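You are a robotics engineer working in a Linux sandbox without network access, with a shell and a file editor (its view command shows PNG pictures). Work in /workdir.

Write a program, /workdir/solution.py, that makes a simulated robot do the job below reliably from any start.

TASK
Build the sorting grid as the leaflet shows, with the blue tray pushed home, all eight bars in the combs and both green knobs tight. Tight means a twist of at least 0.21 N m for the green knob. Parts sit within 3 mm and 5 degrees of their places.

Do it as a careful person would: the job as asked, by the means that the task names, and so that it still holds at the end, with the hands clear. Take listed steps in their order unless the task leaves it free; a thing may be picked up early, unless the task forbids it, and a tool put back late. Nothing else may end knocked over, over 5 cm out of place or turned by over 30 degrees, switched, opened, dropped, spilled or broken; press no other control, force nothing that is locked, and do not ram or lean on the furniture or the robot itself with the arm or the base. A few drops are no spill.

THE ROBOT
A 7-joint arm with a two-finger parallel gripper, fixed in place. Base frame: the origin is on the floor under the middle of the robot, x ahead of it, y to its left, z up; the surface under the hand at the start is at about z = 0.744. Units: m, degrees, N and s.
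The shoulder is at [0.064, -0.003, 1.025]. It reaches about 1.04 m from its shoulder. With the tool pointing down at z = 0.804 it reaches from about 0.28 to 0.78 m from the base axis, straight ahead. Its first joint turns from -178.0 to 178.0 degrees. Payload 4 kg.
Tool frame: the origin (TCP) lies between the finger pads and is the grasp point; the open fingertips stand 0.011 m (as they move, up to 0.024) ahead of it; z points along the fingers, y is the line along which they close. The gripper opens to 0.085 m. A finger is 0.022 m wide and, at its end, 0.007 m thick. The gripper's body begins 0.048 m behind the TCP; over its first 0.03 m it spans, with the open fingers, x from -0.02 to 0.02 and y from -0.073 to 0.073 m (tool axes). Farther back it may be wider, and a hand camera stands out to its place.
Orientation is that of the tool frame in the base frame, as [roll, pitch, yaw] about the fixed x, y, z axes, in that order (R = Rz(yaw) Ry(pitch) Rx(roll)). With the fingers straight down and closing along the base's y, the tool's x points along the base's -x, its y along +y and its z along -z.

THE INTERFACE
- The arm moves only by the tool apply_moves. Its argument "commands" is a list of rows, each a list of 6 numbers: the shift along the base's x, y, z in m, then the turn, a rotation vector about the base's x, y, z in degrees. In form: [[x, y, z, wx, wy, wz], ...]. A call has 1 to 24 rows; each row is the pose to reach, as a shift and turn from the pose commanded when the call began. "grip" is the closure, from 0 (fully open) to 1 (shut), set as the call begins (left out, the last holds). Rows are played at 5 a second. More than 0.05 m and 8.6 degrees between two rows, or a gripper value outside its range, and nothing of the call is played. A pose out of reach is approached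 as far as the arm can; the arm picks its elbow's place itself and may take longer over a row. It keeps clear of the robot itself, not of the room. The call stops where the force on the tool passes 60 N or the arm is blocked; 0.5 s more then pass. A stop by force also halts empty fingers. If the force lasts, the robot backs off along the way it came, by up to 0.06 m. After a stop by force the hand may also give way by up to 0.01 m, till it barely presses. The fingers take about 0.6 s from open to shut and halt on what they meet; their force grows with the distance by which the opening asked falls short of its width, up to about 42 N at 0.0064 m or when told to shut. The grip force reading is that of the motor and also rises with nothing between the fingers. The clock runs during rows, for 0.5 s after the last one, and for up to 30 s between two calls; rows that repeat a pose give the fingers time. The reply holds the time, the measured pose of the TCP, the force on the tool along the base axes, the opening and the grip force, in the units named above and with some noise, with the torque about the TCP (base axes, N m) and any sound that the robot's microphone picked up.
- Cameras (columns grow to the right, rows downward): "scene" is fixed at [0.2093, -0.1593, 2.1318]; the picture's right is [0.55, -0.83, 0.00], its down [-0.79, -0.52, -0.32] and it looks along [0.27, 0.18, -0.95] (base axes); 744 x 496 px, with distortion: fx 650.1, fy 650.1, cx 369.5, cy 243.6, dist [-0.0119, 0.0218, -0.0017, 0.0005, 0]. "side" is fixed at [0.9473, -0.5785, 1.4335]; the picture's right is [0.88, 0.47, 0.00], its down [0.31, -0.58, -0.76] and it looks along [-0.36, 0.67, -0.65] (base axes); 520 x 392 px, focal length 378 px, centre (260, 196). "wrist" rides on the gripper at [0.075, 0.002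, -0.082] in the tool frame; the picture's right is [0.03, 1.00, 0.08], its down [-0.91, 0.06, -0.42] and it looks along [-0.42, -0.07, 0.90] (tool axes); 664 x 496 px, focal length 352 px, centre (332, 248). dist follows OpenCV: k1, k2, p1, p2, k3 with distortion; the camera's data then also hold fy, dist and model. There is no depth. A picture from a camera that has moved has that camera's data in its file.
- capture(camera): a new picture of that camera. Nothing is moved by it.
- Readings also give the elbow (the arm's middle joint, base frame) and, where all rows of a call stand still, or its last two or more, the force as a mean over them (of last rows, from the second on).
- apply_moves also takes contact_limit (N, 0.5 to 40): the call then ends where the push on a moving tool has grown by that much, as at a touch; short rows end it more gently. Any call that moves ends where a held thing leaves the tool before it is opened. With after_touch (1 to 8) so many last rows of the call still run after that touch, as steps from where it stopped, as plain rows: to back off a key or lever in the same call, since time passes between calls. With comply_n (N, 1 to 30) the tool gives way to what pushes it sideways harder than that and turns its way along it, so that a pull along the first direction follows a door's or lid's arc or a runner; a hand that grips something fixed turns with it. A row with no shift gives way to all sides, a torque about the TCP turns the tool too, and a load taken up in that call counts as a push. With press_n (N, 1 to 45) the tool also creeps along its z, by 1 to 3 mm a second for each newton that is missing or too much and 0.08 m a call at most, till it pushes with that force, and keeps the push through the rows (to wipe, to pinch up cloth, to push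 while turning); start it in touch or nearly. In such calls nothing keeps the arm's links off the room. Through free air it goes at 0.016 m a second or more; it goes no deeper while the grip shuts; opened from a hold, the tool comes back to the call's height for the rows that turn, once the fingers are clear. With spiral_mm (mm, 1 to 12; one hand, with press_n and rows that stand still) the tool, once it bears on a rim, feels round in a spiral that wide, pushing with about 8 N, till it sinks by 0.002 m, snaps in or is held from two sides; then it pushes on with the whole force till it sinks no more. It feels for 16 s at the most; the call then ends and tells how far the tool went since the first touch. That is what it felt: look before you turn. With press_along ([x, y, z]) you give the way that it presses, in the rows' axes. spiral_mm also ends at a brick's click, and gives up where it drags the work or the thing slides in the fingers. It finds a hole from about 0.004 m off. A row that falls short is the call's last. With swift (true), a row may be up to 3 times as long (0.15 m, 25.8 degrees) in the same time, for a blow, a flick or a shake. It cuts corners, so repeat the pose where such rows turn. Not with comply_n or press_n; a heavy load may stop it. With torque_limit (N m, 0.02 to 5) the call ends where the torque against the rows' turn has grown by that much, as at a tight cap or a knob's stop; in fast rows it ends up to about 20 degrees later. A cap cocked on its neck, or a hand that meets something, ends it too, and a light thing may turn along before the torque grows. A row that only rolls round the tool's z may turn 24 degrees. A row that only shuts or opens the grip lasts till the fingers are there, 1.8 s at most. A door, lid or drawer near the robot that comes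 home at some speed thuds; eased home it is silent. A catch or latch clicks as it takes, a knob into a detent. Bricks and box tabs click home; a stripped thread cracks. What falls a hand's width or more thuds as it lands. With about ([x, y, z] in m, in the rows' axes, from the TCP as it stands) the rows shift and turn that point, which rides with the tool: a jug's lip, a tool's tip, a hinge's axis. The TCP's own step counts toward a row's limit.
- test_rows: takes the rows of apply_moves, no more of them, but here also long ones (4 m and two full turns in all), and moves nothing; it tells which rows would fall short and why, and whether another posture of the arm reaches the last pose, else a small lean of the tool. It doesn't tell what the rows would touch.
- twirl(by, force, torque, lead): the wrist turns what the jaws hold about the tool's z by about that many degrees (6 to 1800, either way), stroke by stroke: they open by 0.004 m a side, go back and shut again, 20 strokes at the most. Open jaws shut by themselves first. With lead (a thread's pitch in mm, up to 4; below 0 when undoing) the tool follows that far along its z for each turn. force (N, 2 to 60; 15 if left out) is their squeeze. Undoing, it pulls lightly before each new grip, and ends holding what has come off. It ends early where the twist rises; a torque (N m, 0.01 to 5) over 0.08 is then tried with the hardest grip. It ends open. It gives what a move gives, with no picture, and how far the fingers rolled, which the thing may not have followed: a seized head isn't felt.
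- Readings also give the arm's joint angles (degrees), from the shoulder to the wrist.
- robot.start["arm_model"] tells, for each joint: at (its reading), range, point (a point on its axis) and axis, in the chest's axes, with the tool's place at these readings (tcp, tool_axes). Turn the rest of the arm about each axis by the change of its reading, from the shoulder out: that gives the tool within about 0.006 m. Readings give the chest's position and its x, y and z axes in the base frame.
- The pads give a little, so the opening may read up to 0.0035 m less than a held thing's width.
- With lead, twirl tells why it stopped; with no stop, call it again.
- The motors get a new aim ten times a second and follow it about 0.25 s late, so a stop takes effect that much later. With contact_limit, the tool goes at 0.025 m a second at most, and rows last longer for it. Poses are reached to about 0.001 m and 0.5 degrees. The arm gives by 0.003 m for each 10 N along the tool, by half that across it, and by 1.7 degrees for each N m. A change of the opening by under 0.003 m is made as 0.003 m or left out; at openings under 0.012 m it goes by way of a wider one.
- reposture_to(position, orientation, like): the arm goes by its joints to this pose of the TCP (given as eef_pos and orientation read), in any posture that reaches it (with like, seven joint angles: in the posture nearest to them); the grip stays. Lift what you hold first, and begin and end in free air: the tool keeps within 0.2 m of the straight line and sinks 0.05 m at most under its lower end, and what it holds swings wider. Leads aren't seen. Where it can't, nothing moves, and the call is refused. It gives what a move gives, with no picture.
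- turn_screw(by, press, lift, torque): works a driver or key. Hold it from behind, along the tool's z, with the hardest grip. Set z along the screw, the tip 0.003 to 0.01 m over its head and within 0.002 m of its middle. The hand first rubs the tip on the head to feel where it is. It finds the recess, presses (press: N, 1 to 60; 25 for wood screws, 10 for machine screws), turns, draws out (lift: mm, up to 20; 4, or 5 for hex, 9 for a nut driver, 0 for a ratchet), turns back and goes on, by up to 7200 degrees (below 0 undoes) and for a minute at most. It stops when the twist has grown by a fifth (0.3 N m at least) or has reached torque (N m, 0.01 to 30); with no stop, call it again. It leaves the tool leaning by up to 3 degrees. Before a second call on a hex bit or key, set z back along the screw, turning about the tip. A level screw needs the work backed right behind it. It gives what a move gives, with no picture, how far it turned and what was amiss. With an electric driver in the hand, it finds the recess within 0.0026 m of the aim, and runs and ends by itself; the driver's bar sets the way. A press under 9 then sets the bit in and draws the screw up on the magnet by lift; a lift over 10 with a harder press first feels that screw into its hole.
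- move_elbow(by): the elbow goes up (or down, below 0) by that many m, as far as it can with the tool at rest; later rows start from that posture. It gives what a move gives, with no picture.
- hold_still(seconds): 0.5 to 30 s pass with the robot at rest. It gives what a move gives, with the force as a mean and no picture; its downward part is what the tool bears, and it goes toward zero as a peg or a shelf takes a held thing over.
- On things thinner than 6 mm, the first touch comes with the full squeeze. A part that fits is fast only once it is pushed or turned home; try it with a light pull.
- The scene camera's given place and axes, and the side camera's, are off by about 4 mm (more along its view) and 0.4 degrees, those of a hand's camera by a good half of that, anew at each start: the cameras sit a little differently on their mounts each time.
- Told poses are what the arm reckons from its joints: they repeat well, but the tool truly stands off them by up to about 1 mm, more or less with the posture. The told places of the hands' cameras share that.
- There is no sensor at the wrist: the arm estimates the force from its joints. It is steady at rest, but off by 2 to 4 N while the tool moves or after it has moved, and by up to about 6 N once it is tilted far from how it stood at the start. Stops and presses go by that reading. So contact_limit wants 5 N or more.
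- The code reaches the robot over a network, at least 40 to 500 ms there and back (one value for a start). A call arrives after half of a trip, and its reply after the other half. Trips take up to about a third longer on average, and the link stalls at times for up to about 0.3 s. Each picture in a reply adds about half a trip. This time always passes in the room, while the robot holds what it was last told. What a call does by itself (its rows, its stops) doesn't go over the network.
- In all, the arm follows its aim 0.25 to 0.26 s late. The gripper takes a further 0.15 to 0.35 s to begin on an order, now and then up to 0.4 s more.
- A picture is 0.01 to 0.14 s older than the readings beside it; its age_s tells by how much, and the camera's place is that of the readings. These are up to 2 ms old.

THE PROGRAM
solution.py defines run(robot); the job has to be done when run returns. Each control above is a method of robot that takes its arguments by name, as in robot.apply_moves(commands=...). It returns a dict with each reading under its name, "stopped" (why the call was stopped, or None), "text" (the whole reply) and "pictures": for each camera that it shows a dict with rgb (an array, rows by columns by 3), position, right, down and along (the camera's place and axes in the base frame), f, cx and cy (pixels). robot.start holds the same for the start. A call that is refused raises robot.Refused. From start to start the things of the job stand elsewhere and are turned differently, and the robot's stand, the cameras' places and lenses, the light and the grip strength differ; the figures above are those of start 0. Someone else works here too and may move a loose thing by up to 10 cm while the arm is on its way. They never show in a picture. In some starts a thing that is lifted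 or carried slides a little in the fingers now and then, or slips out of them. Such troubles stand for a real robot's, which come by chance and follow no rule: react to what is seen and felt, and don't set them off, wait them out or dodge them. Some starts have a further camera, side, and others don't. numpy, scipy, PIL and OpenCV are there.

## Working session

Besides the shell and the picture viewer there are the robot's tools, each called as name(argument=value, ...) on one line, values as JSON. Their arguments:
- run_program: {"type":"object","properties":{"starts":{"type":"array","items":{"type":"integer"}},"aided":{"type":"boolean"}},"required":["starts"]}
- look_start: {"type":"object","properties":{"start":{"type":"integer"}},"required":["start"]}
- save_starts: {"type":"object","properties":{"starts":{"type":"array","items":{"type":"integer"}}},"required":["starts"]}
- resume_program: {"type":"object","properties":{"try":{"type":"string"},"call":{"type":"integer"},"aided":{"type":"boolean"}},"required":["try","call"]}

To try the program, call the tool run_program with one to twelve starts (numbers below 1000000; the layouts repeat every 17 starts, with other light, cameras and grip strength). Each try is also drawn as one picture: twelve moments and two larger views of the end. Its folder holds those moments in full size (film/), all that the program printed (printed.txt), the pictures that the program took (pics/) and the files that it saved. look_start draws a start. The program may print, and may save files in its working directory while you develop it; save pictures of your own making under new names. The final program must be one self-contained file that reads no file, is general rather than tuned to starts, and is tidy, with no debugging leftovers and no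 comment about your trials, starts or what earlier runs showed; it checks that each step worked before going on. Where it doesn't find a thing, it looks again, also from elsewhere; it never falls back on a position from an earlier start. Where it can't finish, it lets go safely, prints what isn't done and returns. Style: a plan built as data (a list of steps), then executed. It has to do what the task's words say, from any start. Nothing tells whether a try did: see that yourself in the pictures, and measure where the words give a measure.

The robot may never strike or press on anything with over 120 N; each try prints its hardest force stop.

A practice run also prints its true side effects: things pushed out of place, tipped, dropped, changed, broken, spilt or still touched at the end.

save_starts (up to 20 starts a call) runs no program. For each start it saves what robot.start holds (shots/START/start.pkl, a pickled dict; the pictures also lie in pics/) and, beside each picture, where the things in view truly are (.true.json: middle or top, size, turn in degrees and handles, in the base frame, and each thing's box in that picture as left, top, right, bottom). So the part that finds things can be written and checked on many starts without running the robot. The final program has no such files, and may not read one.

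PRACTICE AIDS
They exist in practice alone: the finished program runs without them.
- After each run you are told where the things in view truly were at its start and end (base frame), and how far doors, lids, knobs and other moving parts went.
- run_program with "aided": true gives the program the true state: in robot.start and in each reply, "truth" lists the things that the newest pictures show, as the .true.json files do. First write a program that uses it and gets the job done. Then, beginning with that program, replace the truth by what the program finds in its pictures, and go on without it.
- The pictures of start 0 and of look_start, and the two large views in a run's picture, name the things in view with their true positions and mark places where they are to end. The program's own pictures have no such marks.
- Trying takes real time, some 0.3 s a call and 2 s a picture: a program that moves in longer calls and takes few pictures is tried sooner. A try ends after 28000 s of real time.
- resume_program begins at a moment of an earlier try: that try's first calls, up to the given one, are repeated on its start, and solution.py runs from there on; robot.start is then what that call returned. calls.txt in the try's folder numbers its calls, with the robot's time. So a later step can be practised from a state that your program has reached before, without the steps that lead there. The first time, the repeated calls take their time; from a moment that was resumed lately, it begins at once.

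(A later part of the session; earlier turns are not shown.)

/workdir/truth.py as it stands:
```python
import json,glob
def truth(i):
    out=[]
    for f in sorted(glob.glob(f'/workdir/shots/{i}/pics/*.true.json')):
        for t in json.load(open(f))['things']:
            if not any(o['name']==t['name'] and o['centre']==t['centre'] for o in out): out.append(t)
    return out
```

```bash
cd /workdir && cat show.py && ls runs/023_start88/pics | tail -150 | head -30 | tr '\n' ' '; cat src/34_find.py
```

```text
exec(open('/workdir/dev/lab.py').read())
ns=[int(x) for x in sys.argv[3:]]; k=float(sys.argv[2]); V,M=views(sys.argv[1],ns)
cv2.imwrite('/workdir/v/a.png',tile([label(cv2.resize(img(V[n]),None,fx=k,fy=k,interpolation=cv2.INTER_AREA),n) for n in ns if n in V],min(len(ns),int(1400/(664*k)))))
611_wrist.json 611_wrist.png 614_wrist.json 614_wrist.png 616_wrist.json 616_wrist.png 618_wrist.json 618_wrist.png 620_wrist.json 620_wrist.png 622_wrist.json 622_wrist.png 624_wrist.json 624_wrist.png 626_wrist.json 626_wrist.png 628_wrist.json 628_wrist.png 630_wrist.json 630_wrist.png 632_wrist.json 632_wrist.png 635_wrist.json 635_wrist.png 637_wrist.json 637_wrist.png 639_wrist.json 639_wrist.png 641_wrist.json 641_wrist.png 

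# ---------------------------------------------------------------------------- finding things

CELL = 2 * MM


def ramp(value, low, high):
    return np.clip((value - low) / (high - low), 0, 1)


def table_white(views):
    pixels = np.concatenate([view.rgb[::8, ::8].reshape(-1, 3) for view in views])
    return np.median(pixels[pixels.min(1) >= np.median(pixels.min(1))], axis=0)


def likeness(kind, rgb, white):
    """How much a colour is that of this kind of thing."""
    logs = np.log((rgb + 4) / (white + 4))
    light = logs[..., 1]
    red, blue = logs[..., 0] - light, logs[..., 2] - light
    if kind == "frame":
        return ramp(light, -0.05, -0.35) * ramp(abs(red - blue), 0.3, 0.15) - 2 * ramp(red, 0.05, 0.18)
    if kind == "tray":
        return ramp(blue - red, 0.25, 0.55) * ramp(blue, 0.05, 0.2)
    if kind == "comb":
        return ramp(light, -0.35, -0.7) * ramp(abs(red - blue), 0.4, 0.2)
    if kind == "strip":
        return ramp(0.5 * light - blue - red, 0.15, 0.5) * ramp(red, -0.25, -0.1) * ramp(blue, -0.15, -0.4)
    if kind == "knob":
        return ramp(-red, 0.12, 0.35) * ramp(-blue, 0.05, 0.22)
    if kind == "bar":
        return logs.min(-1)
    return ramp(red - blue, 0.1, 0.3)


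class TopView:
    """A square of the table as seen from straight above, put together from pictures."""

    def __init__(self, centre, half, cell=CELL):
        self.centre, self.cell, self.count = level(centre), cell, 8 * int(half / cell / 4)
        coarse = np.arange(1.5, self.count, 4)
        self.grid = self.place(np.stack(np.meshgrid(coarse, coarse), -1))

    def place(self, cells):
        flat = (np.asarray(cells) - (self.count - 1) / 2) * self.cell
        return self.centre + np.concatenate([flat, 0 * flat[..., :1]], -1)

    def cells(self, points):
        return (points - self.centre)[..., :2] / self.cell + (self.count - 1) / 2

    def paint(self, image, thing, value):
        cv2.fillConvexPoly(image, cv2.convexHull(self.cells(thing.corners()).round().astype(np.int32)), value)

    def layer(self, view, z, others):
        """One picture on the level z: the window it covers, its values, and how steeply it looks down on them."""
        points = self.grid + z * Z
        pixels = view.project(points)
        steep = view.sees(points.reshape(-1, 3), others, 2 * MM).reshape(points.shape[:2]) * unit(view.pose.p - points)[..., 2]
        rows, columns = np.nonzero(steep > 0.55)
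        if len(rows) < 9:
            return None
        coarse = np.s_[rows.min():rows.max() + 1, columns.min():columns.max() + 1]
        steep = ndimage.minimum_filter(steep, 3)
        pixels, steep = (cv2.resize(a[coarse].astype(np.float32), None, fx=4, fy=4) for a in (pixels, steep))
        return tuple(slice(4 * s.start, 4 * s.stop) for s in coarse), view.sample(pixels), steep

    def colours(self, views, z, white, others=()):
        weight = np.full((self.count, self.count, 1), 1e-6, np.float32)
        total = weight * white
        for window, rgb, steep in filter(None, (self.layer(view, z, others) for view in views)):
            share = steep[..., None] ** 14
            total[window] += rgb * share
            weight[window] += share
        return total / weight

    def peaks(self, image, response, yaws, count, least):
        """The best places and yaws for a pattern. response scores the image turned so that the yaw runs along rows."""
        found, side = [], int(1.3 * self.count)
        for yaw in yaws:
            matrix = cv2.getRotationMatrix2D((self.count / 2, self.count / 2), float(yaw), 1)
            matrix[:, 2] += (side - self.count) / 2
            score = response(cv2.warpAffine(image.astype(np.float32), matrix, (side, side)))
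            rows, columns = np.nonzero((score > least) & (score >= cv2.dilate(score, np.ones((7, 21), np.uint8))))
            for i in np.argsort(-score[rows, columns])[:count]:
                cell = cv2.invertAffineTransform(matrix) @ (columns[i], rows[i], 1)
                found.append((score[rows[i], columns[i]], upright(self.place(cell), yaw)))
        return found


def mean_over(image, length, width):
    """Mean over a rectangle (m) about each cell."""
    return cv2.blur(image, (int(length / CELL) | 1, int(width / CELL) | 1))


def patch_response(length, width, rim):
    def response(image):
        inner, outer = length * width, (length + 2 * rim) * (width + 2 * rim)
        inside = mean_over(image, length, width)
        around = (mean_over(image, length + 2 * rim, width + 2 * rim) * outer - inside * inner) / (outer - inner)
        return inside - around
    return response


def tube_response(length):
    """A bright streak with a darker line on each side, all along the length."""
    def response(image):
        smooth = mean_over(image, 0.016, 0.006)
        flanks = np.minimum(mean_over(image, 0.016, CELL), smooth)
        streak = np.minimum(smooth - np.roll(flanks, 3, 0), smooth - np.roll(flanks, -3, 0))
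        streak = streak / (np.abs(streak) + 0.08)
        return mean_over(streak, length, CELL) * 1.6 - 0.8 * mean_over(np.maximum(streak, 0), 1.35 * length, CELL)
    return response


# kind: height of the face that shows (mm), its length and width, and the yaw step of the search
PATCHES = {"frame": (35, 121, 141, 5), "tray": (22, 117, 151, 7.5), "comb": (20, 143, 35, 6), "strip": (22, 143, 37, 6),
           "knob": (24, 25, 25, 180), "rack": (10, 157, 118, 6)}


def same_place(a, b):
    if a.kind == "bar":
        off = b.pose.p - a.pose.p
        return abs(off @ a.pose.x) < 0.1 and abs(off @ unit(np.cross(Z, a.pose.x))) < 0.01 and abs(a.pose.x @ b.pose.x) > 0.97
    off = level(b.middle() - a.middle()) @ a.pose.R
    return (np.abs(off[:2]) < 0.7 * MM * np.array(PATCHES[a.kind][1:3])).all()


def distinct(things):
    kept = []
    for thing in things:
        if not any(same_place(thing, other) for other in kept):
            kept.append(thing)
    return kept


def sightings(kind, views, area, table, size, white, count, others=()):
    """Rough poses of the things in the area that look most like this kind."""
    found = []
    if kind == "bar":
        for height in (6 * MM, 14 * MM, 22 * MM):
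            image = likeness(kind, area.colours(views, table + height, white), white)
            peaks = area.peaks(image, tube_response(2 * BAR_END * MM * size), np.arange(0, 180, 3), count, 0.35)
            found += [(score, pose + (table + height) * Z) for score, pose in peaks]
    else:
        height, length, width, step = PATCHES[kind]
        image = likeness(kind, area.colours(views, table + height * MM, white), white)
        for other in others if kind == "rack" else ():
            area.paint(image, other, 0.7 if other.kind == "bar" else 0.0)
        response = patch_response(length * MM * size, width * MM * size, 0.016)
        middle = level(Thing(kind, Pose(), size).middle()) * (kind in ("comb", "strip"))
        peaks = area.peaks(image, response, np.arange(0, 180, step), count, 0.25)
        found = [(score, pose @ Pose(table * Z - middle)) for score, pose in peaks]
    found.sort(key=lambda pair: -pair[0])
    return distinct([Thing(kind, pose, size) for _, pose in found[:40 * count]])[:count]


def best_views(thing, views, count):
    """The pictures that show the thing nearest and least hidden."""
    points = thing.corners()[::3]
    worth = [view.sees(points).mean() ** 2 / norm(view.pose.p - thing.pose.p) for view in views]
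    return [views[i] for i in np.argsort(worth)[::-1][:count] if worth[i] > 0]


def freedom_of(thing):
    """How far a fit may move a thing that lies on the bench."""
    return {"bar": spread((15, 8, 8), (0.01, 7, 5)), "knob": spread(10, (0.01, 0.01, 10)), "frame": STANDING,
            "rack": SLIDING}.get(thing.kind, spread(15, 8))


def ways_to_lie(rough, views, table):
    """The poses that a thing may have, of which only the look from above is known."""
    if rough.kind == "bar":
        ray = max((unit(view.pose.p - rough.pose.p) for view in views), key=lambda way: way[2])
        return [(rough.pose + ray * (table + height * MM - rough.pose.p[2]) / ray[2]) @ Pose(R=turn(Y, pitch))
                for height, pitch in ((6, 0), (14, 0), (22, 0), (14, 6), (14, -6))]
    yaws = {"frame": (0, 90, 180, 270), "knob": (0, 12, 24), "rack": (-2, 2)}.get(rough.kind, (0, 180))
    lifts = {"comb": (0, 8), "strip": (5, 16), "knob": (0, 8)}.get(rough.kind, (0,))
    middle = level(rough.pose.local(rough.middle())) * (rough.kind in ("comb", "strip"))
    return [rough.pose @ upright(middle + lift * MM * Z, yaw) @ Pose(-middle) for yaw in yaws for lift in lifts]


def sunk(thing, table):
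    """How deep a thing would be in the table."""
    return max(0, table - thing.corners()[:, 2].min())


def best_fit(rough, poses, views, others, table, freedom=None):
    """Fits a thing from each of these poses, and returns the best."""
    tried = [rough.at(pose) for pose in poses]
    near = max(1, 0.4 / min(norm(view.pose.p - rough.pose.p) for view in views))
    blurs = (3 * near, 2 * near, 1.5, 1) if rough.kind in ("bar", "knob") else (6 * near, 3 * near, 2, 1)
    freedom = freedom_of(rough) if freedom is None else freedom
    for thing in tried:
        fit([thing], views, [other for other in others if other is not rough], freedom, blurs)
    best = max(tried, key=lambda thing: thing.match - 25 * sunk(thing, table))
    if best.kind == "bar":
        a, b = (np.maximum(best.point(x, 0, 0), (-9, -9, table + (BAR_RADIUS - 0.5) * MM * best.size)) for x in (-BAR_END, BAR_END))
        best.pose = Pose((a + b) / 2, axes(b - a, np.cross(b - a, np.cross(Z, b - a))))
    return best


def find_frame(views, area, white):
    """The frame, when neither its size nor the table's height is known."""
    tried = []
    for rough in sightings("frame", views, area, TABLE_ABOUT, 1.0, white, 2):
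        shown = best_views(rough, views, 4)
        for pose, size in itertools.product(ways_to_lie(rough, shown, TABLE_ABOUT), (0.95, 1.05)):
            tried.append(Thing("frame", pose, size))
            fit(tried[-1:], shown, (), STANDING, (8, 5, 3, 2, 1.5), resize=True)
    best = max(tried, key=lambda thing: thing.match * (abs(thing.size - 1) < 0.15), default=None)
    if best is None or best.match < 0.4:
        raise Trouble("the frame is not to be seen")
    return best


def recognise(then, old_views, views, near, white):
    """The frame's rough pose in new pictures, from how it looked in old ones, when its pose was then."""
    z, area, patch = then.p[2] + 0.055, TopView(near, 0.3), TopView(then.p, 0.105)
    patch.grid = then @ (patch.grid - patch.centre) * [1, 1, 0]
    pattern = patch.colours(old_views, z, white)[8:-8].astype(np.float32)

    def response(image):
        score = cv2.matchTemplate(image, pattern, cv2.TM_CCOEFF_NORMED)
        return np.pad(score, [(side // 2, side // 2 - 1) for side in pattern.shape[:2]])

    peaks = area.peaks(area.colours(views, z, white), response, bearing(then.x) + np.arange(-80, 81, 4), 1, -1)
    return max(peaks, key=lambda peak: peak[0])[1] + then.p[2] * Z


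def standardised(profiles):
    return unit(profiles - profiles.mean(-1, keepdims=True) + 1e-9)


ACROSS = np.linspace(-1, 1, 17)         # in bar radii
SHADINGS = standardised(np.array([np.exp(-0.5 * ((ACROSS - top) / width) ** 2) for top in ACROSS[4:-4] for width in (0.3, 0.45)]))
# How a bar looks: how clearly its middle is brighter than both flanks, how far its colour is from grey, how like a
# cylinder's its shading is, how bright it gets against the table, and in how many pictures it shows.
Sheen = collections.namedtuple("Sheen", "streak tint roundness light shown")


def sheen(bar, stations, views, others, white):
    """The look of a bar at these places along it."""
    logs = []
    for view in views:
        points = bar.pose @ np.outer(stations * MM * bar.size, X)
        points = points[view.sees(points, others, 0.0), None]
        if len(points):
            across = unit(np.cross(bar.pose.x, points - view.pose.p)) * BAR_RADIUS * MM * bar.size
            logs.append(np.log((view.sample(view.project(points + across * ACROSS[:, None])) + 4) / (white + 4)))
    if not logs:
        return Sheen(0, 1, 0, 0, 0)
    logs = np.vstack(logs)
    light = logs.min(2)
    left, right = np.minimum.accumulate(light, 1), np.minimum.accumulate(light[:, ::-1], 1)[:, ::-1]
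    streak = (light - np.maximum(left, right)).max(1)
    return Sheen((streak ** 2 / (streak ** 2 + 0.15 ** 2)).sum() / (len(logs) + 1), np.percentile(np.ptp(logs[:, 4:-4].mean(1), axis=1), 75),
                 -np.log(1.02 - np.median((standardised(light) @ SHADINGS.T).max(1))), np.median(light.max(1)), len(logs) / len(stations))


def colour_at(kind, points, views, others, white):
    """The mean likeness of the colour seen at these points."""
    seen = [(view, points[view.sees(points, others, 0.0)]) for view in views]
    found = [likeness(kind, view.sample(view.project(shown)), white) for view, shown in seen if len(shown)]
    return np.concatenate(found).mean() if found else 0.0


def walled(frame, end, views, white):
    """How much wood shows across one end of the frame (1: its back, -1: its opening)."""
    found = []
    for view, (y, facing) in itertools.product(views, ((WALL_INSIDE - 1, -end), (FRAME_DEEP + 1, end))):
        points = np.array([frame.point(x, end * y, z) for x in range(-40, 41, 10) for z in (22, 34)])
        if facing * frame.pose.y @ unit(view.pose.p - points.mean(0)) > 0.25 and view.sees(points, [frame], 0.0).any():
            found.append(colour_at("wood", points, [view], [frame], white))
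    return np.mean(found) if found else 0.5


def trust(thing, views, others, white):
    """How well the pictures bear out a thing at its pose: above 0 it is likely there, above 2 surely."""
    others, thing = [other for other in others if other is not thing], thing.at(thing.pose)
    traces = fit([thing], views, others, spread(0.01, 0.01), (1,))
    if not traces:
        return -9.0
    if thing.kind == "bar":
        edges, best = np.vstack([trace.edges for trace in traces]), np.concatenate([trace.best for trace in traces])
        ends = [(best[end].sum() + 0.35) / (end.sum() + 2) for end in ((edges[:, 6] == 0) & (side * edges[:, 0] > 0) for side in (-1, 1))]
        along, beyond = (sheen(thing, places, views, others, white) for places in (np.linspace(-66, 66, 23), np.r_[80:100:6, -98:-79:6]))
        return (5 * min(ends) + 2 * max(ends) + 7 * along.streak + 2.8 * along.roundness + 3 * min(along.light, 0.1)
                + 1.5 * min(along.shown, 1.8) - 3 * along.tint - 4.5 * beyond.streak - 14.8)
    if thing.kind in ("frame", "rack"):
        return 10 * thing.match - 3.5
    low, high = thing.boxes()[..., 0].min(0), thing.boxes()[..., 1].max(0)
    ring_of = np.array([heading(a) / np.abs(heading(a)).max() for a in range(0, 360, 15)])
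    inside, outside = (colour_at(thing.kind, thing.pose @ ((low + high) / 2 + 0.2 * high * Z + ring_of * half), views, others, white)
                       for half in (0.3 * (high - low), 0.5 * (high - low) + 0.01))
    return 10 * thing.match + 8 * (inside - outside) - {"tray": 9.5, "knob": 10}.get(thing.kind, 11)


def landmarks(views):
    """Points in space that several pictures agree on."""
    finder, matcher = cv2.SIFT_create(2500, contrastThreshold=0.02), cv2.BFMatcher(crossCheck=True)
    marks, found = [], [np.zeros((0, 3))]
    for view in views:
        keys, looks = finder.detectAndCompute(view.rgb.min(2).astype(np.uint8), None)
        if keys:
            flat = (np.array([key.pt for key in keys]) - view.centre) / view.focal
            marks.append((view.pose.p, unit(np.column_stack([flat, np.ones(len(flat))]) @ view.pose.R.T), looks))
    for (eye, rays, looks), (other_eye, other_rays, other_looks) in itertools.combinations(marks, 2):
        base = other_eye - eye
        if 0.08 < norm(base) < 0.45:
            pairs = np.array([(m.queryIdx, m.trainIdx) for m in matcher.match(looks, other_looks) if m.distance < 250], int)
            a, b = rays[pairs.reshape(-1, 2)[:, 0]], other_rays[pairs.reshape(-1, 2)[:, 1]]
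            normal = np.cross(a, b)
            depth = (np.cross(base, b) * normal).sum(1) / (norm(normal) ** 2 + 1e-12)
            found.append((eye + a * depth[:, None])[(np.abs(unit(normal) @ base) < 2 * MM) & (depth > 0.1) & (norm(normal) > 0.15)])
    points = np.vstack(found)
    return points[cKDTree(points).query_ball_point(points, 0.02, return_length=True) >= 3]


def leaning_sheets(points, table):
    """Slabs for the leaflets, which stand in a row on one slope; points are landmarks over the table."""
    if len(points) < 8:
        return []
    a, b, c = points[np.random.default_rng(0).integers(len(points), size=(3, 500))]
    normals = unit(np.cross(b - a, c - a))
    on = (np.abs(points @ normals.T - (a * normals).sum(1)) < 4 * MM) * (np.abs(np.abs(normals[:, 2]) - 0.5) < 0.25)
    points = points[on[:, on.sum(0).argmax()]]
    if len(points) < 8:
        return []
    normal = np.linalg.svd(points - points.mean(0), full_matrices=False)[2][2]
    normal *= np.sign(normal[2])
    slope = Pose(points.mean(0), axes(np.cross(Z, normal), normal))
    slope += slope.y * (table - slope.p[2]) / slope.y[2]
    across = np.sort(slope.local(points)[:, 0]) / MM
    runs = [run for run in np.split(across, np.nonzero(np.diff(across) > 90)[0] + 1) if len(run) > 4]
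    return [Thing("leaflet", slope, shape=Shape(bulk=[(run[0] - 30, run[-1] + 30, 0, 320, -1, 0)])) for run in runs]
```

```bash
cd /workdir && ls runs/023_start88/pics | grep png | sed 's/_wrist.png//' | awk '$1>430 && $1<480' | tr '\n' ' '; python show.py 023_start88 0.7 437 439 441 443; cat dev/lab.py | head -120
```

```text
431 433 435 441 447 451 453 456 458 464 471 473 475 import sys,pickle,glob,time,copy; sys.path.insert(0,'/workdir')
from truth import truth
for _f in sorted(glob.glob('/workdir/src/*.py')): exec(compile(open(_f).read(),_f,'exec'))
np.set_printoptions(precision=2,suppress=True,linewidth=200)
_s=open('/workdir/dev/devtools.py').read(); exec(_s[_s.index('def as_things'):])
def records(run):
    f=open(f'/workdir/runs/{run}/shots.pk','rb'); out=[]
    while True:
        try: out.append(pickle.load(f))
        except Exception: return out
def decode(p): return {**p,'rgb':cv2.imdecode(p['rgb'],1)[:,:,::-1].copy()}
def toolpose(r): return Pose(r['eef_pos'],Rotation.from_euler('xyz',r['orientation'],degrees=True).as_matrix())
def views(run,only=None):
    M={'wrist':Mount(.0025,.25),'scene':Mount(.004,.4),'side':Mount(.004,.4)}; V={}
    for n,cam,o,r in records(run):
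        if cam=='start' or (only and n not in only): continue
        p=decode(o['pictures'][cam]); V[n]=View(p,M[cam],toolpose(r),r['grip_width']) if cam=='wrist' else View(p,M[cam]); V[n].cam=cam; V[n].truth=o.get('truth')
    return V,M
def img(v,gam=.7): return np.ascontiguousarray((255*(v.rgb[:,:,::-1]/255).clip(0,1)**gam).astype(np.uint8))
def draw(view,things,others=(),k=2,crop=None,gam=.7):
    im=cv2.resize(img(view,gam),None,fx=k,fy=k,interpolation=cv2.INTER_CUBIC)
    for t in things:
        tr=Trace(t,view,others,3)
        if not len(tr.edges): continue
        P=tr.points(); S=tr.edges[:,3:6]*t.size@t.pose.R.T*.5
        for a,b in zip(view.project(P-S),view.project(P+S)):
            cv2.line(im,tuple((((a+.5)*k-.5)*16).astype(int)),tuple((((b+.5)*k-.5)*16).astype(int)),(0,0,255),1,cv2.LINE_AA,4)
    if crop: x,y,w,h=[int(c*k) for c in crop]; im=im[y:y+h,x:x+w]
    return im
def tile(a,n):
    a=list(a); h=max(x.shape[0] for x in a); w=max(x.shape[1] for x in a); a=[np.pad(x,((0,h-x.shape[0]),(0,w-x.shape[1]),(0,0))) for x in a]
    a=a+[a[0]*0]*(-len(a)%n); return np.vstack([np.hstack(a[i:i+n]) for i in range(0,len(a),n)])
def label(im,t): return cv2.putText(im,str(t),(4,20),0,.6,(0,255,255),2)

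def survey(i):
    run='005_start%d'%(i or 17) if i<9 else '006_start%d'%i
    S=pickle.load(open(f'/workdir/runs/{run}/shots.pkl','rb')); s0=pickle.load(open(f'/workdir/shots/{i or 17}/start.pkl','rb')); M=Mount(.0025,.25)
    v0=View(s0['pictures']['wrist'],M,toolpose(s0),s0['grip_width']); ct=v0.told.inverse()@v0.tool
    return [View(o['pictures'][c],M,View(o['pictures'][c],M).told@ct,.009) for n,c,o in S if c=='wrist'],v0

def dataset(i):
    """i<17: old survey, else new"""
    if i<17:
        V,v0=survey(i); return V,v0,as_things(truth(i or 17))
    V,M=views(sorted(glob.glob('/workdir/runs/*_start%d'%i))[0].split('/')[-1]); V=list(V.values())[1:]
    v0=copy.copy(V[0]); v0.rgb=np.mean([v.rgb for v in V],0); v0.sway=np.zeros(6)
    return V,v0,as_things(truth(i%17))

def states(run): return pickle.load(open(f'/workdir/runs/{run}/states.pk','rb'))
def restore(run,n):
    "bench as at the last step begun before call n, and the views"
    S=[s for s in states(run) if s['n']<=n][-1]; _t=open('/workdir/dev/trace.py').read(); exec(_t[_t.index('def load_state'):_t.index('STATES=')],globals())
    job=Job.__new__(Job); job.bench=Bench(); job.mount=Mount(.0025,.25); load_state(job,S); job.held=None; job.failed=[]
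    class R: start=records(run)[0][2]
    job.arm=Arm(R); return job
def jviews(run,job,ns):
    V,M=views(run,ns)
    for v in V.values():
        v.mount=job.mount; v.update()
        if v.tool: v.tool=v.told@job.eye.inverse(); v.covers[0].pose=v.tool
    return [V[n] for n in ns if n in V]
def vtruth(v,s): t=v.truth; return as_things(t['things'] if isinstance(t,dict) else t,s)
def strip_view(v,t,L=.095,W=.018,k=3.5,gam=.7):
    "the picture resampled along a bar"
    x=np.arange(-L,L,MM/k); y=np.arange(-W,W,MM/k); P=t.pose.p+x[:,None]*t.pose.x; n=unit(np.cross(t.pose.x,t.pose.p-v.pose.p))
    im=v.sample(v.project(P[None]+y[:,None,None]*n)); im=np.ascontiguousarray((255*(im[:,:,::-1]/255).clip(0,1)**gam).astype(np.uint8))
    for xx in (-73,-40,0,40,73):
        for yy in(-6,6): cv2.circle(im,(int((xx*t.size+L/MM)*k),int((yy*t.size+W/MM)*k)),1,(0,0,255),-1)
    return im
import re,os
def after(run,pattern,count=2):
    "for each line matching: the next captures"
    L=open(f'/workdir/runs/{run}/log.txt').read()
    return [(m.group(0),[int(x) for x in re.findall(r'# (\d+) capture',L[m.end():m.end()+9000])][:count]) for m in re.finditer(pattern,L)]
def terr(t,v):
    tr=min([x for x in v.truth if x['name'].endswith(t.kind)],key=lambda x:norm(np.array(x['centre'])-t.middle()),default=None)
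    return (((np.array(tr['centre'])-t.middle())@t.pose.R*1e3).round(1),tr['tilt']) if tr else (np.full(3,99.),0)
def crop_at(v,things,p,others=(),half=(130,90),k=2,gam=.5):
    c=v.project(p); return draw(v,things,others,k,(np.clip(c[0]-half[0],0,664-2*half[0]),np.clip(c[1]-half[1],0,496-2*half[1]),2*half[0],2*half[1]),gam)

def measured(run,pattern):
    "bar measurements matching: (line, thing, capture numbers, job)"
    L=open(f'/workdir/runs/{run}/log.txt').read(); out=[]
    for m in re.finditer(r'measure bar\((-?\d+),(-?\d+),(-?[\d.]+)\|(-?\d+)\)t(-?[\d.]+) (\w+)[^\n]*',L):
        if re.search(pattern,m.group(0)): out.append((m,[int(x) for x in re.findall(r'# (\d+) capture',L[max(0,m.start()-3000):m.start()])][-2:]))
    return out
```

View /workdir/v/a.png

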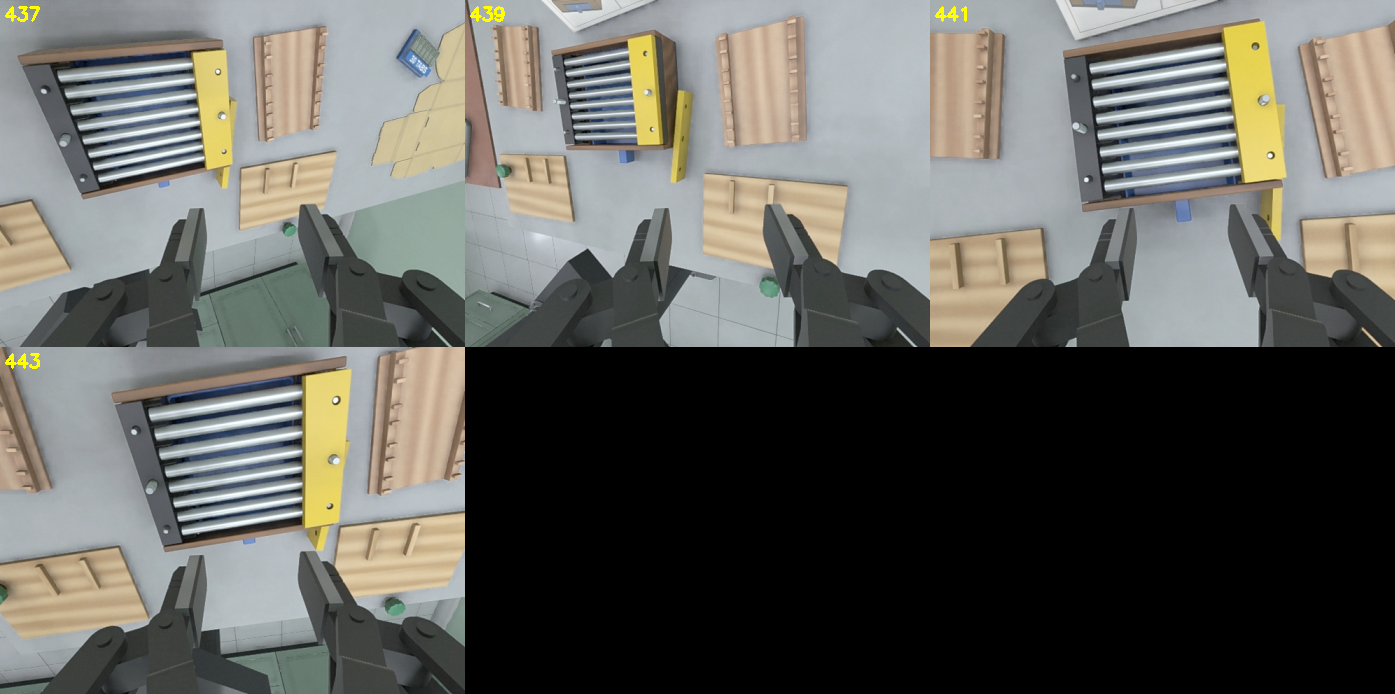

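```bash
cd /workdir && cat src/10_base.py src/20_shapes.py src/22_models.py src/40_arm.py
```

```text
"""Builds the sorting grid: frame, tray, two combs, eight bars, two clamp strips, two knobs.

The parts are found by colour and outline and then measured by fitting models of their edges to
several pictures. Each part is measured again in the hand, and once more after it is put in place.
"""
import collections
import copy
import functools
import itertools
import re

import cv2
import numpy as np
from scipy import ndimage
from scipy.spatial import cKDTree
from scipy.spatial.transform import Rotation

MM = 0.001
X, Y, Z = np.eye(3)
TABLE_ABOUT = 0.74          # first guess only: the pictures tell the table's height
FULL_OPENING, SHUT = 0.085, 0.003


class Trouble(Exception):
    """A step did not work out."""


class Dropped(Trouble):
    """What the hand held is gone."""


# ---------------------------------------------------------------------------- geometry

def norm(v):
    return np.linalg.norm(v, axis=-1)


def unit(v):
    v = np.asarray(v, float)
    return v / (norm(v)[..., None] + 1e-12)


def level(v):
    """The horizontal part of a vector."""
    return np.asarray(v, float) * [1, 1, 0]


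def heading(degrees):
    return np.array([np.cos(np.radians(degrees)), np.sin(np.radians(degrees)), 0.0])


def bearing(v):
    return np.degrees(np.arctan2(v[1], v[0]))


def wrap(degrees):
    return (degrees + 180) % 360 - 180


def signed(*sizes):
    return (0, *(sign * size for size in sizes for sign in (1, -1)))


def angle_between(a, b):
    return np.degrees(np.arccos(np.clip(unit(a) @ unit(b), -1, 1)))


def rotation(vector):
    return cv2.Rodrigues(np.asarray(vector, float))[0]


def turn(axis, degrees):
    return rotation(unit(axis) * np.radians(degrees))


def rotation_vector(matrix):
    return Rotation.from_matrix(matrix).as_rotvec()


def axes(x, z):
    """Right-handed axes with this z, and x as near to the given one as can be."""
    z = unit(z)
    x = unit(x - z * (x @ z))
    return np.column_stack([x, np.cross(z, x), z])


class Pose:
    """A place and axes. pose @ pose chains them, pose @ points carries points out of the pose's frame."""

    def __init__(self, p=(0, 0, 0), R=np.eye(3)):
        self.p, self.R = np.array(p, float), np.array(R, float)
        self.x, self.y, self.z = self.R.T

    def __matmul__(self, other):
        if isinstance(other, Pose):
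            return Pose(self.R @ other.p + self.p, self.R @ other.R)
        return np.asarray(other, float) @ self.R.T + self.p

    def __add__(self, shift):
        return Pose(self.p + shift, self.R)

    def inverse(self):
        return Pose(-self.R.T @ self.p, self.R.T)

    def local(self, points):
        return (points - self.p) @ self.R

    def nudged(self, twist):
        """Shifted and turned in its own axes."""
        return self @ Pose(twist[:3], rotation(twist[3:]))

    def turned(self, axis, degrees, about):
        """Turned about an axis through a point, both in its own axes."""
        return self @ Pose(about, turn(axis, degrees)) @ Pose(-np.asarray(about))

    def twist_to(self, other):
        return np.r_[self.local(other.p), rotation_vector(self.R.T @ other.R)]

    def gap(self, other):
        """Distance and angle (degrees) to another pose."""
        twist = self.twist_to(other)
        return norm(twist[:3]), np.degrees(norm(twist[3:]))


def upright(p, yaw):
    return Pose(p, turn(Z, yaw))


# ---------------------------------------------------------------------------- models of the things

class Shape:
    """Solid boxes and samples along the visible edges. Built in mm, kept in m.

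    An edge sample is: point, half of its stretch (a vector), and a radius. With a radius, the edge
    is the outline of a cylinder about the point, which depends on where the camera is.
    """

    def __init__(self, boxes=(), edges=(), bulk=(), step=9.0):
        boxes = np.array(boxes, float).reshape(-1, 3, 2)
        boxes.sort(axis=2)
        samples = [creases(box, boxes, step) for box in boxes] + list(edges)
        self.edges = np.vstack(samples or [np.zeros((0, 7))]) * MM
        self.boxes = np.sort(np.vstack([boxes, np.reshape(bulk, (-1, 3, 2))]), axis=2) * MM

    def corners(self):
        return np.array([corner for box in self.boxes for corner in itertools.product(*box)])

    def skin(self):
        """Points all over the boxes' faces."""
        found = []
        for box in self.boxes:
            ticks = [np.linspace(low, high, int((high - low) / (4 * MM)) + 2) for low, high in box]
            grid = np.stack(np.meshgrid(*ticks), -1).reshape(-1, 3)
            found.append(grid[(grid[..., None] == box).any((1, 2))])
        return np.vstack(found)


def line(a, b, count, radius=0.0):
    a, b = np.array(a, float), np.array(b, float)
    points = a + np.outer((np.arange(count) + 0.5) / count, b - a)
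    return np.column_stack([points, np.tile((b - a) * 0.4 / count, (count, 1)), np.full(count, radius)])


def ring(centre, radius, count=12):
    way = np.array([heading(a) for a in np.arange(count) * 360 / count])
    return np.column_stack([centre + radius * way, np.cross(Z, way) * radius * 1.5 / count, np.zeros(count)])


def rod(a, b, radius, count):
    return np.vstack([line(a, b, count, radius), line(a, b, count, -radius)])


def creases(box, boxes, step):
    """Samples on those edges of a box that are still edges of all the boxes together."""
    found = []
    for along in range(3):
        u, v = (along + 1) % 3, (along + 2) % 3
        around = np.array([np.eye(3)[u] * i + np.eye(3)[v] * j for i in (-0.1, 0.1) for j in (-0.1, 0.1)])
        for i, j in itertools.product((0, 1), repeat=2):
            ends = np.zeros((2, 3))
            ends[:, along], ends[:, u], ends[:, v] = box[along], box[u, i], box[v, j]
            samples = line(*ends, max(1, round(np.ptp(box[along]) / step)))
            probes = samples[:, None, None, :3] + around[:, None]
            filled = ((probes > boxes[..., 0]) & (probes < boxes[..., 1])).all(3).any(2).sum(1)
            found.append(samples[filled % 2 == 1])
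    return np.vstack(found)


PINS, PIN_ROW, PITCH = 50.05, 86.05, 17.0                   # mm, like all measures of the models
FLOOR_TOP, BLOCK_TOP, RAIL_TOP, STUD_TOP = 7.8, 47.3, 65.2, 82.6
FRAME_WIDE, FRAME_DEEP, BLOCK_INSIDE, WALL_INSIDE = 96.75, 80.85, 60.45, 73.5
TRAY_WIDE, TRAY_DEEP, TRAY_TOP, HANDLE_END = 58.3, 75.65, 36.3, 103.5
BAR_END, BAR_RADIUS = 73.0, 6.0


def both(low, high):
    return (low, high), (-low, -high)


def frame_shape():
    """The opening is at -y. The side blocks, each with a stud between two pins, are at +x and -x."""
    w, d = FRAME_WIDE, FRAME_DEEP
    boxes = [(-w, w, -d, d, 2.2, FLOOR_TOP), (-w, w, -d, -WALL_INSIDE, BLOCK_TOP, RAIL_TOP),
             (-w, w, WALL_INSIDE, d, FLOOR_TOP, RAIL_TOP)]
    boxes += [(*x, -d, d, FLOOR_TOP, BLOCK_TOP) for x in both(BLOCK_INSIDE, w)]
    edges, bulk = [], []
    for x in (-PIN_ROW, PIN_ROW):
        for y, radius, top in ((-PINS, 2.25, 73.0), (0, 3.1, STUD_TOP), (PINS, 2.25, 73.0)):
            edges += [rod((x, y, BLOCK_TOP), (x, y, top), radius, 4), ring((x, y, top), radius, 8)]
            bulk.append((x - 1.5, x + 1.5, y - 1.5, y + 1.5, BLOCK_TOP, top))
    return Shape(boxes, edges, bulk)


def tray_shape():
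    """The handle is at -y."""
    half = np.array([TRAY_WIDE, TRAY_DEEP])
    corners = np.array([(-1, -1), (1, -1), (1, 1), (-1, 1)])
    edges = [rod((*c * (half - 2), 4), (*c * (half - 2), TRAY_TOP - 3), 2, 3) for c in corners]
    for a, b in zip(corners, np.roll(corners, 1, 0)):
        for inset, z, radius in ((1.25, TRAY_TOP - 1.25, 1.25), (1.25, 1.2, 1.25), (2.5, 2.25, 0)):
            ends = (*(0.96 * a + 0.04 * b) * (half - inset), z), (*(0.04 * a + 0.96 * b) * (half - inset), z)
            edges.append(rod(*ends, radius, 11) if radius else line(*ends, 8))
    w, d = half - 1
    bulk = [(-w + 0.5, w - 0.5, -d + 0.5, d - 0.5, 0.5, 1)]
    bulk += [(*x, -d, d, 1, TRAY_TOP - 1.25) for x in both(w - 0.5, w)]
    bulk += [(-w, w, *y, 1, TRAY_TOP - 1.25) for y in both(d - 0.5, d)]
    return Shape([(-7.35, 7.35, -HANDLE_END, 1 - TRAY_DEEP, 8, 30.85)], edges, bulk)


def holes(top):
    return [ring((x, 0, top), radius, 16) for x, radius in ((-PINS, 3.25), (0, 4.35), (PINS, 3.25))]


def comb_shape():
    """The holes lie on the x axis and the slots open towards +y."""
    teeth = [(k * PITCH - 1.6, k * PITCH + 1.6, 11, 26.1, 4.7, 16) for k in range(-4, 5)]
    roots = [line((x, 11, 4.7), (x, 26.1, 4.7), 1) for tooth in teeth for x in tooth[:2]][1:-1]
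    return Shape([(-71.4, 71.4, -10.8, 11, 0, 17.2), (-71.4, 71.4, 11, 26.1, 0, 4.7)], holes(17.2) + roots, teeth, 6)


def knob_shape():
    """A star of ten lobes on a hub. Two lobes face +y side by side."""
    star = [heading(angle) * (15.3 + 0.88 * heading(10 * angle)[0]) for angle in np.arange(4.5, 370, 9)]
    edges = [line(a + z * Z, b + z * Z, 1) for a, b in zip(star, star[1:]) for z in (9.7, 20.2)]
    bulk = [(-x, x, -y, y, 10, 20.5) for x, y in ((13.9, 4.4), (10.3, 10.3), (4.4, 13.9))]
    return Shape((), edges, bulk + [(-7, 7, -7, 7, 0, 10)])


def bar_shape(along):
    """The bar lies along x. Its ends are given for a camera that looks from +z."""
    edges = [along]
    for x, angle in itertools.product((-BAR_END, BAR_END), (50, 77, 103, 130, -65, -90, -115)):
        y, z, _ = heading(angle) * (BAR_RADIUS - 0.3)
        edges.append(line((x, y + z / 6, z - y / 6), (x, y - z / 6, z + y / 6), 1))
    return Shape((), edges, [(-BAR_END, BAR_END, -y, y, -z, z) for y, z in ((5.7, 2), (4.3, 4.3), (2, 5.4))])


def rack_shape():
    rails = both(41, 51)
    return Shape([(-78.5, 78.5, -59, 59, 0, 6)], [line((-78, y, 6), (78, y, 6), 9) for y in np.ravel(rails)],
                 [(-78.5, 78.5, *y, 6, 16) for y in rails]
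                 + [(x + d - 1.5, x + d + 1.5, *y, 16, 24) for y in rails for x in (-63, -21, 21, 63) for d in (-9, 9)])


SHAPES = {
    "frame": frame_shape(),
    "tray": tray_shape(),
    "comb": comb_shape(),
    "strip": Shape([(-71.55, 71.55, -11, 26, 0, 9.45)], holes(9.45)),
    "bar": bar_shape(line((-68, 0, 0), (68, 0, 0), 14, BAR_RADIUS)),
    "knob": knob_shape(),
    "rack": rack_shape(),
    "stand": Shape(bulk=[(-90, 160, -135, 230, 735, 740)]),
    "lane": Shape(bulk=[(-63, 63, -250, -FRAME_DEEP, 9.5, 60), (-28, 28, -280, -250, 12, 60)]),
    "doorstep": Shape(bulk=[(-12, 12, -113, -FRAME_DEEP, 11, 45), (-12, 12, -105, -FRAME_DEEP, 3, 11)]),
    "inside": Shape(bulk=[(-FRAME_WIDE, FRAME_WIDE, -WALL_INSIDE, WALL_INSIDE, BLOCK_TOP, 100),
                          (-BLOCK_INSIDE, BLOCK_INSIDE, -FRAME_DEEP, WALL_INSIDE, FLOOR_TOP, BLOCK_TOP)]),
}
HELD_BAR = bar_shape(rod((-71, 0, 0), (71, 0, 0), BAR_RADIUS, 24))     # only so near do its flanks show sharply


def tip_ahead(opening):
    """How far the fingertips stand ahead of the TCP."""
    return np.sqrt(0.0575 ** 2 - (opening / 2 - 0.0057) ** 2) - 0.0331


@functools.lru_cache(64)
def hand_shape(opening, whole=False):
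    """The gripper; the whole hand also has the camera and the wrist."""
    tip, half = tip_ahead(opening) / MM, opening / 2 / MM
    bulk = [(-38, 38, -38, 38, -150, -62)]
    for s in (-1, 1):
        bulk += [(-11, 11, s * half, s * (half + 7), tip - 38, tip),
                 (-8, 8, s * half, s * (half + 13), tip - 45, tip - 8),
                 (-19.5, 19.5, s * half, s * (half + 15), tip - 60, tip - 38)]
        for k in np.linspace(0, 1, 5):
            y, z = (half + 25.5) * (1 - k) + (56 + half / 7) * k, (tip - 51) * (1 - k) - (64 + 0.55 * half) * k
            x = 19.5 if k else 14
            bulk.append((-x, x, s * half * (1 - k), s * (y + 7), z - 12, z + 7))
    if whole:
        bulk += [(38, 98, -22, 22, -110, -66), (-60, 75, -46, 46, -180, -105), (-47, 47, -47, 47, -350, -180)]
    return Shape(bulk=bulk)


def pads_shape(opening):
    """Those edges of the finger pads that the hand camera sees."""
    tip, edges = tip_ahead(opening) / MM, []
    for s in (-1, 1):
        inner, seam, outer = s * (opening / 2 / MM + np.array([0, 1.3, 6.6]))
        edges += [line((-6, inner, tip), (6, inner, tip), 8), line((10.9, seam, tip - 37), (10.9, outer, tip - 37), 3)]
        edges += [line((x, y, tip - 7), (x, y, tip - 33), 8) for x, y in ((-10.9, inner), (10.9, seam), (10.9, outer))]
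    return Shape((), edges)


# ---------------------------------------------------------------------------- the arm

MAST, MAST_RADIUS = np.array([-0.05, 0.175, 0]), 0.027      # the upright on the robot's own stand
THREAD_LEAD, FIRM_TWIST = 1.25, 0.5     # mm and N m: well over the 0.21 N m asked for, as the wrist only estimates it


def from_mast(a, b):
    """How far the line from a to b stays from the mast."""
    a, way = level(a), level(b - a)
    return norm(a + way * np.clip((MAST - a) @ way / (way @ way + 1e-12), 0, 1) - MAST) - MAST_RADIUS


def pointing(chain, direction):
    """The turn about z (the lesser of the two) and then about y that points z this way, and the axes after them."""
    local = direction @ chain
    about_z = wrap(2 * bearing(local)) / 2
    about_y = np.degrees(np.arctan2(local @ heading(about_z), local[2]))
    return about_z, about_y, chain @ turn(Z, about_z) @ turn(Y, about_y)


def closure(opening):
    return float(np.clip(1 - opening / FULL_OPENING, 0, 1))


def between(start, end, step=0.04, degrees=7.5):
    """Evenly spaced poses that lead from start to end."""
    distance, angle = start.gap(end)
    count = int(max(distance / step, angle / degrees)) + 1
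    return [start.nudged(start.twist_to(end) * (k + 1) / count) for k in range(count)]


def through(stops, step=0.04, degrees=7.5):
    return [pose for a, b in zip(stops, stops[1:]) for pose in between(a, b, step, degrees)]


class Arm:
    """Moves the tool and keeps the last readings."""

    def __init__(self, robot):
        self.robot = robot
        model, chest = robot.start["arm_model"], np.array(robot.start["chest position"])
        point = np.array(model["point"]) + chest
        self.shoulder = np.r_[point[0, :2], point[1, 2]]
        self.upper, self.fore = norm(point[3] - point[1]), norm(point[5] - point[3])
        self.hand = norm(model["tcp"] + chest - point[5])
        self.limits = np.array(model["range"], float)
        self.read(robot.start)
        self.aim = self.pose

    def read(self, reply):
        self.pose = Pose(reply["eef_pos"], Rotation.from_euler("xyz", reply["orientation"], degrees=True).as_matrix())
        self.joints = np.array(reply["joint angles"])
        self.opening = reply["grip_width"]
        self.force = np.array(reply.get("mean force", reply["ft_force"]))
        self.stopped, self.text = reply.get("stopped"), reply.get("text", "")

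    def call(self, control, aim=None, **arguments):
        """Rows count from the pose last commanded, which the arm meets to the nearest mm: self.aim keeps track of it."""
        try:
            self.read(getattr(self.robot, control)(**arguments))
        except self.robot.Refused as refusal:
            raise Trouble(f"{control} was refused: {refusal}")
        aim = self.pose if aim is None or self.stopped else aim
        lean = rotation_vector(aim.R @ self.pose.R.T)
        lean *= min(1, np.radians(0.45) / (norm(lean) + 1e-9))
        self.aim = Pose(self.pose.p + np.clip(aim.p - self.pose.p, -0.55 * MM, 0.55 * MM), rotation(lean) @ self.pose.R)

    def posture(self, pose, spare=1):
        """Joint angles for this pose, with the elbow as high as the mast allows and so many degrees to spare; else None."""
        wrist = pose.p - self.hand * pose.z
        way = wrist - self.shoulder
        bend = (way @ way - self.upper ** 2 - self.fore ** 2) / (2 * self.upper * self.fore)
        if not np.cos(np.radians(self.limits[3, 1] - 0.5 - spare)) < bend < 0.95:
            return None
        if min(from_mast(wrist, pose.p) - 0.08, from_mast(wrist, pose @ (0.09, 0, -0.09)) - 0.035) < 0:
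            return None
        along = (self.upper ** 2 - self.fore ** 2 + way @ way) / (2 * norm(way))
        up = axes(Z, way)[:, 0] * np.sqrt(self.upper ** 2 - along ** 2)
        for aside in (0, 15, -15, 30, -30, 50, -50):
            elbow = self.shoulder + along * unit(way) + turn(way, aside) @ up
            if min(from_mast(self.shoulder, elbow), from_mast(elbow, wrist)) < 0.075:
                continue
            swing, raised, chain = pointing(turn(Z, bearing(way)), elbow - self.shoulder)
            swivel, bent, chain = pointing(chain, wrist - elbow)
            roll, nod, chain = pointing(chain, pose.z)
            joints = np.array([wrap(swing + bearing(way)), raised, -swivel, bent, -roll, nod, -bearing(-pose.x @ chain)])
            if ((joints > self.limits[:, 0] + spare) & (joints < self.limits[:, 1] - spare)).all() and abs(joints[6]) < 174 - 4 * spare:
                return joints
        return None

    def pose_of(self, joints):
        swing, raised, swivel, elbow, roll, nod, spin = joints
        return (Pose(self.shoulder, turn(Z, swing) @ turn(Y, raised) @ turn(Z, -swivel))
                @ Pose(self.upper * Z, turn(Y, elbow) @ turn(Z, -roll))
                @ Pose(self.fore * Z, turn(Y, nod) @ turn(Z, 180 - spin)) @ Pose(self.hand * Z))

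    def swing(self, pose):
        """Goes to the pose joint by joint, through free air."""
        joints = self.posture(pose)
        if joints is None:
            raise Trouble("a pose is out of reach")
        self.call("reposture_to", pose, position=pose.p.tolist(), like=joints.tolist(),
                  orientation=Rotation.from_matrix(pose.R).as_euler("xyz", degrees=True).tolist())

    def follow(self, poses, lag=0.006, **options):
        """Plays the poses as rows. Tells whether it got to the last one without a stop, and within this lag."""
        false_alarms = 0
        while poses:
            part, opening = poses[:24], self.opening
            rows = [[*(pose.p - self.aim.p), *np.degrees(rotation_vector(pose.R @ self.aim.R.T))] for pose in part]
            self.call("apply_moves", part[-1], commands=np.round(rows, 6).tolist(), **options)
            if "held thing" in (self.stopped or "") and (opening < 2.2 * MM or self.opening > 0.7 * opening) and false_alarms < 3:
                reached = np.argmin([norm(self.pose.twist_to(pose)) for pose in part])
                poses, false_alarms = between(self.aim, poses[reached]) + poses[reached + 1:], false_alarms + 1
            elif self.stopped or norm(self.pose.p - part[-1].p) > lag:
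                return False
            else:
                poses = poses[24:]
        return True

    def straight(self, pose, step=0.03, **options):
        return self.follow(between(self.aim, pose, step), **options)

    def feel(self, pose, step=0.005, limit=6):
        """Goes slowly to the pose, unless it touches something on the way."""
        return self.straight(pose, step, lag=limit * MM, contact_limit=limit)

    def twirl(self, degrees):
        """Screws down what is between the fingers, and returns the twist that stopped it, if any."""
        self.call("twirl", by=degrees, force=15, torque=FIRM_TWIST, lead=THREAD_LEAD)
        slipped_at = re.search(r"([\d.]+) N m", self.stopped or "")
        return float(slipped_at[1]) if slipped_at else FIRM_TWIST * ("torque" in (self.stopped or ""))

    def grip(self, opening):
        self.call("apply_moves", self.aim, commands=[[0.0] * 6] * 3, grip=closure(opening))
```

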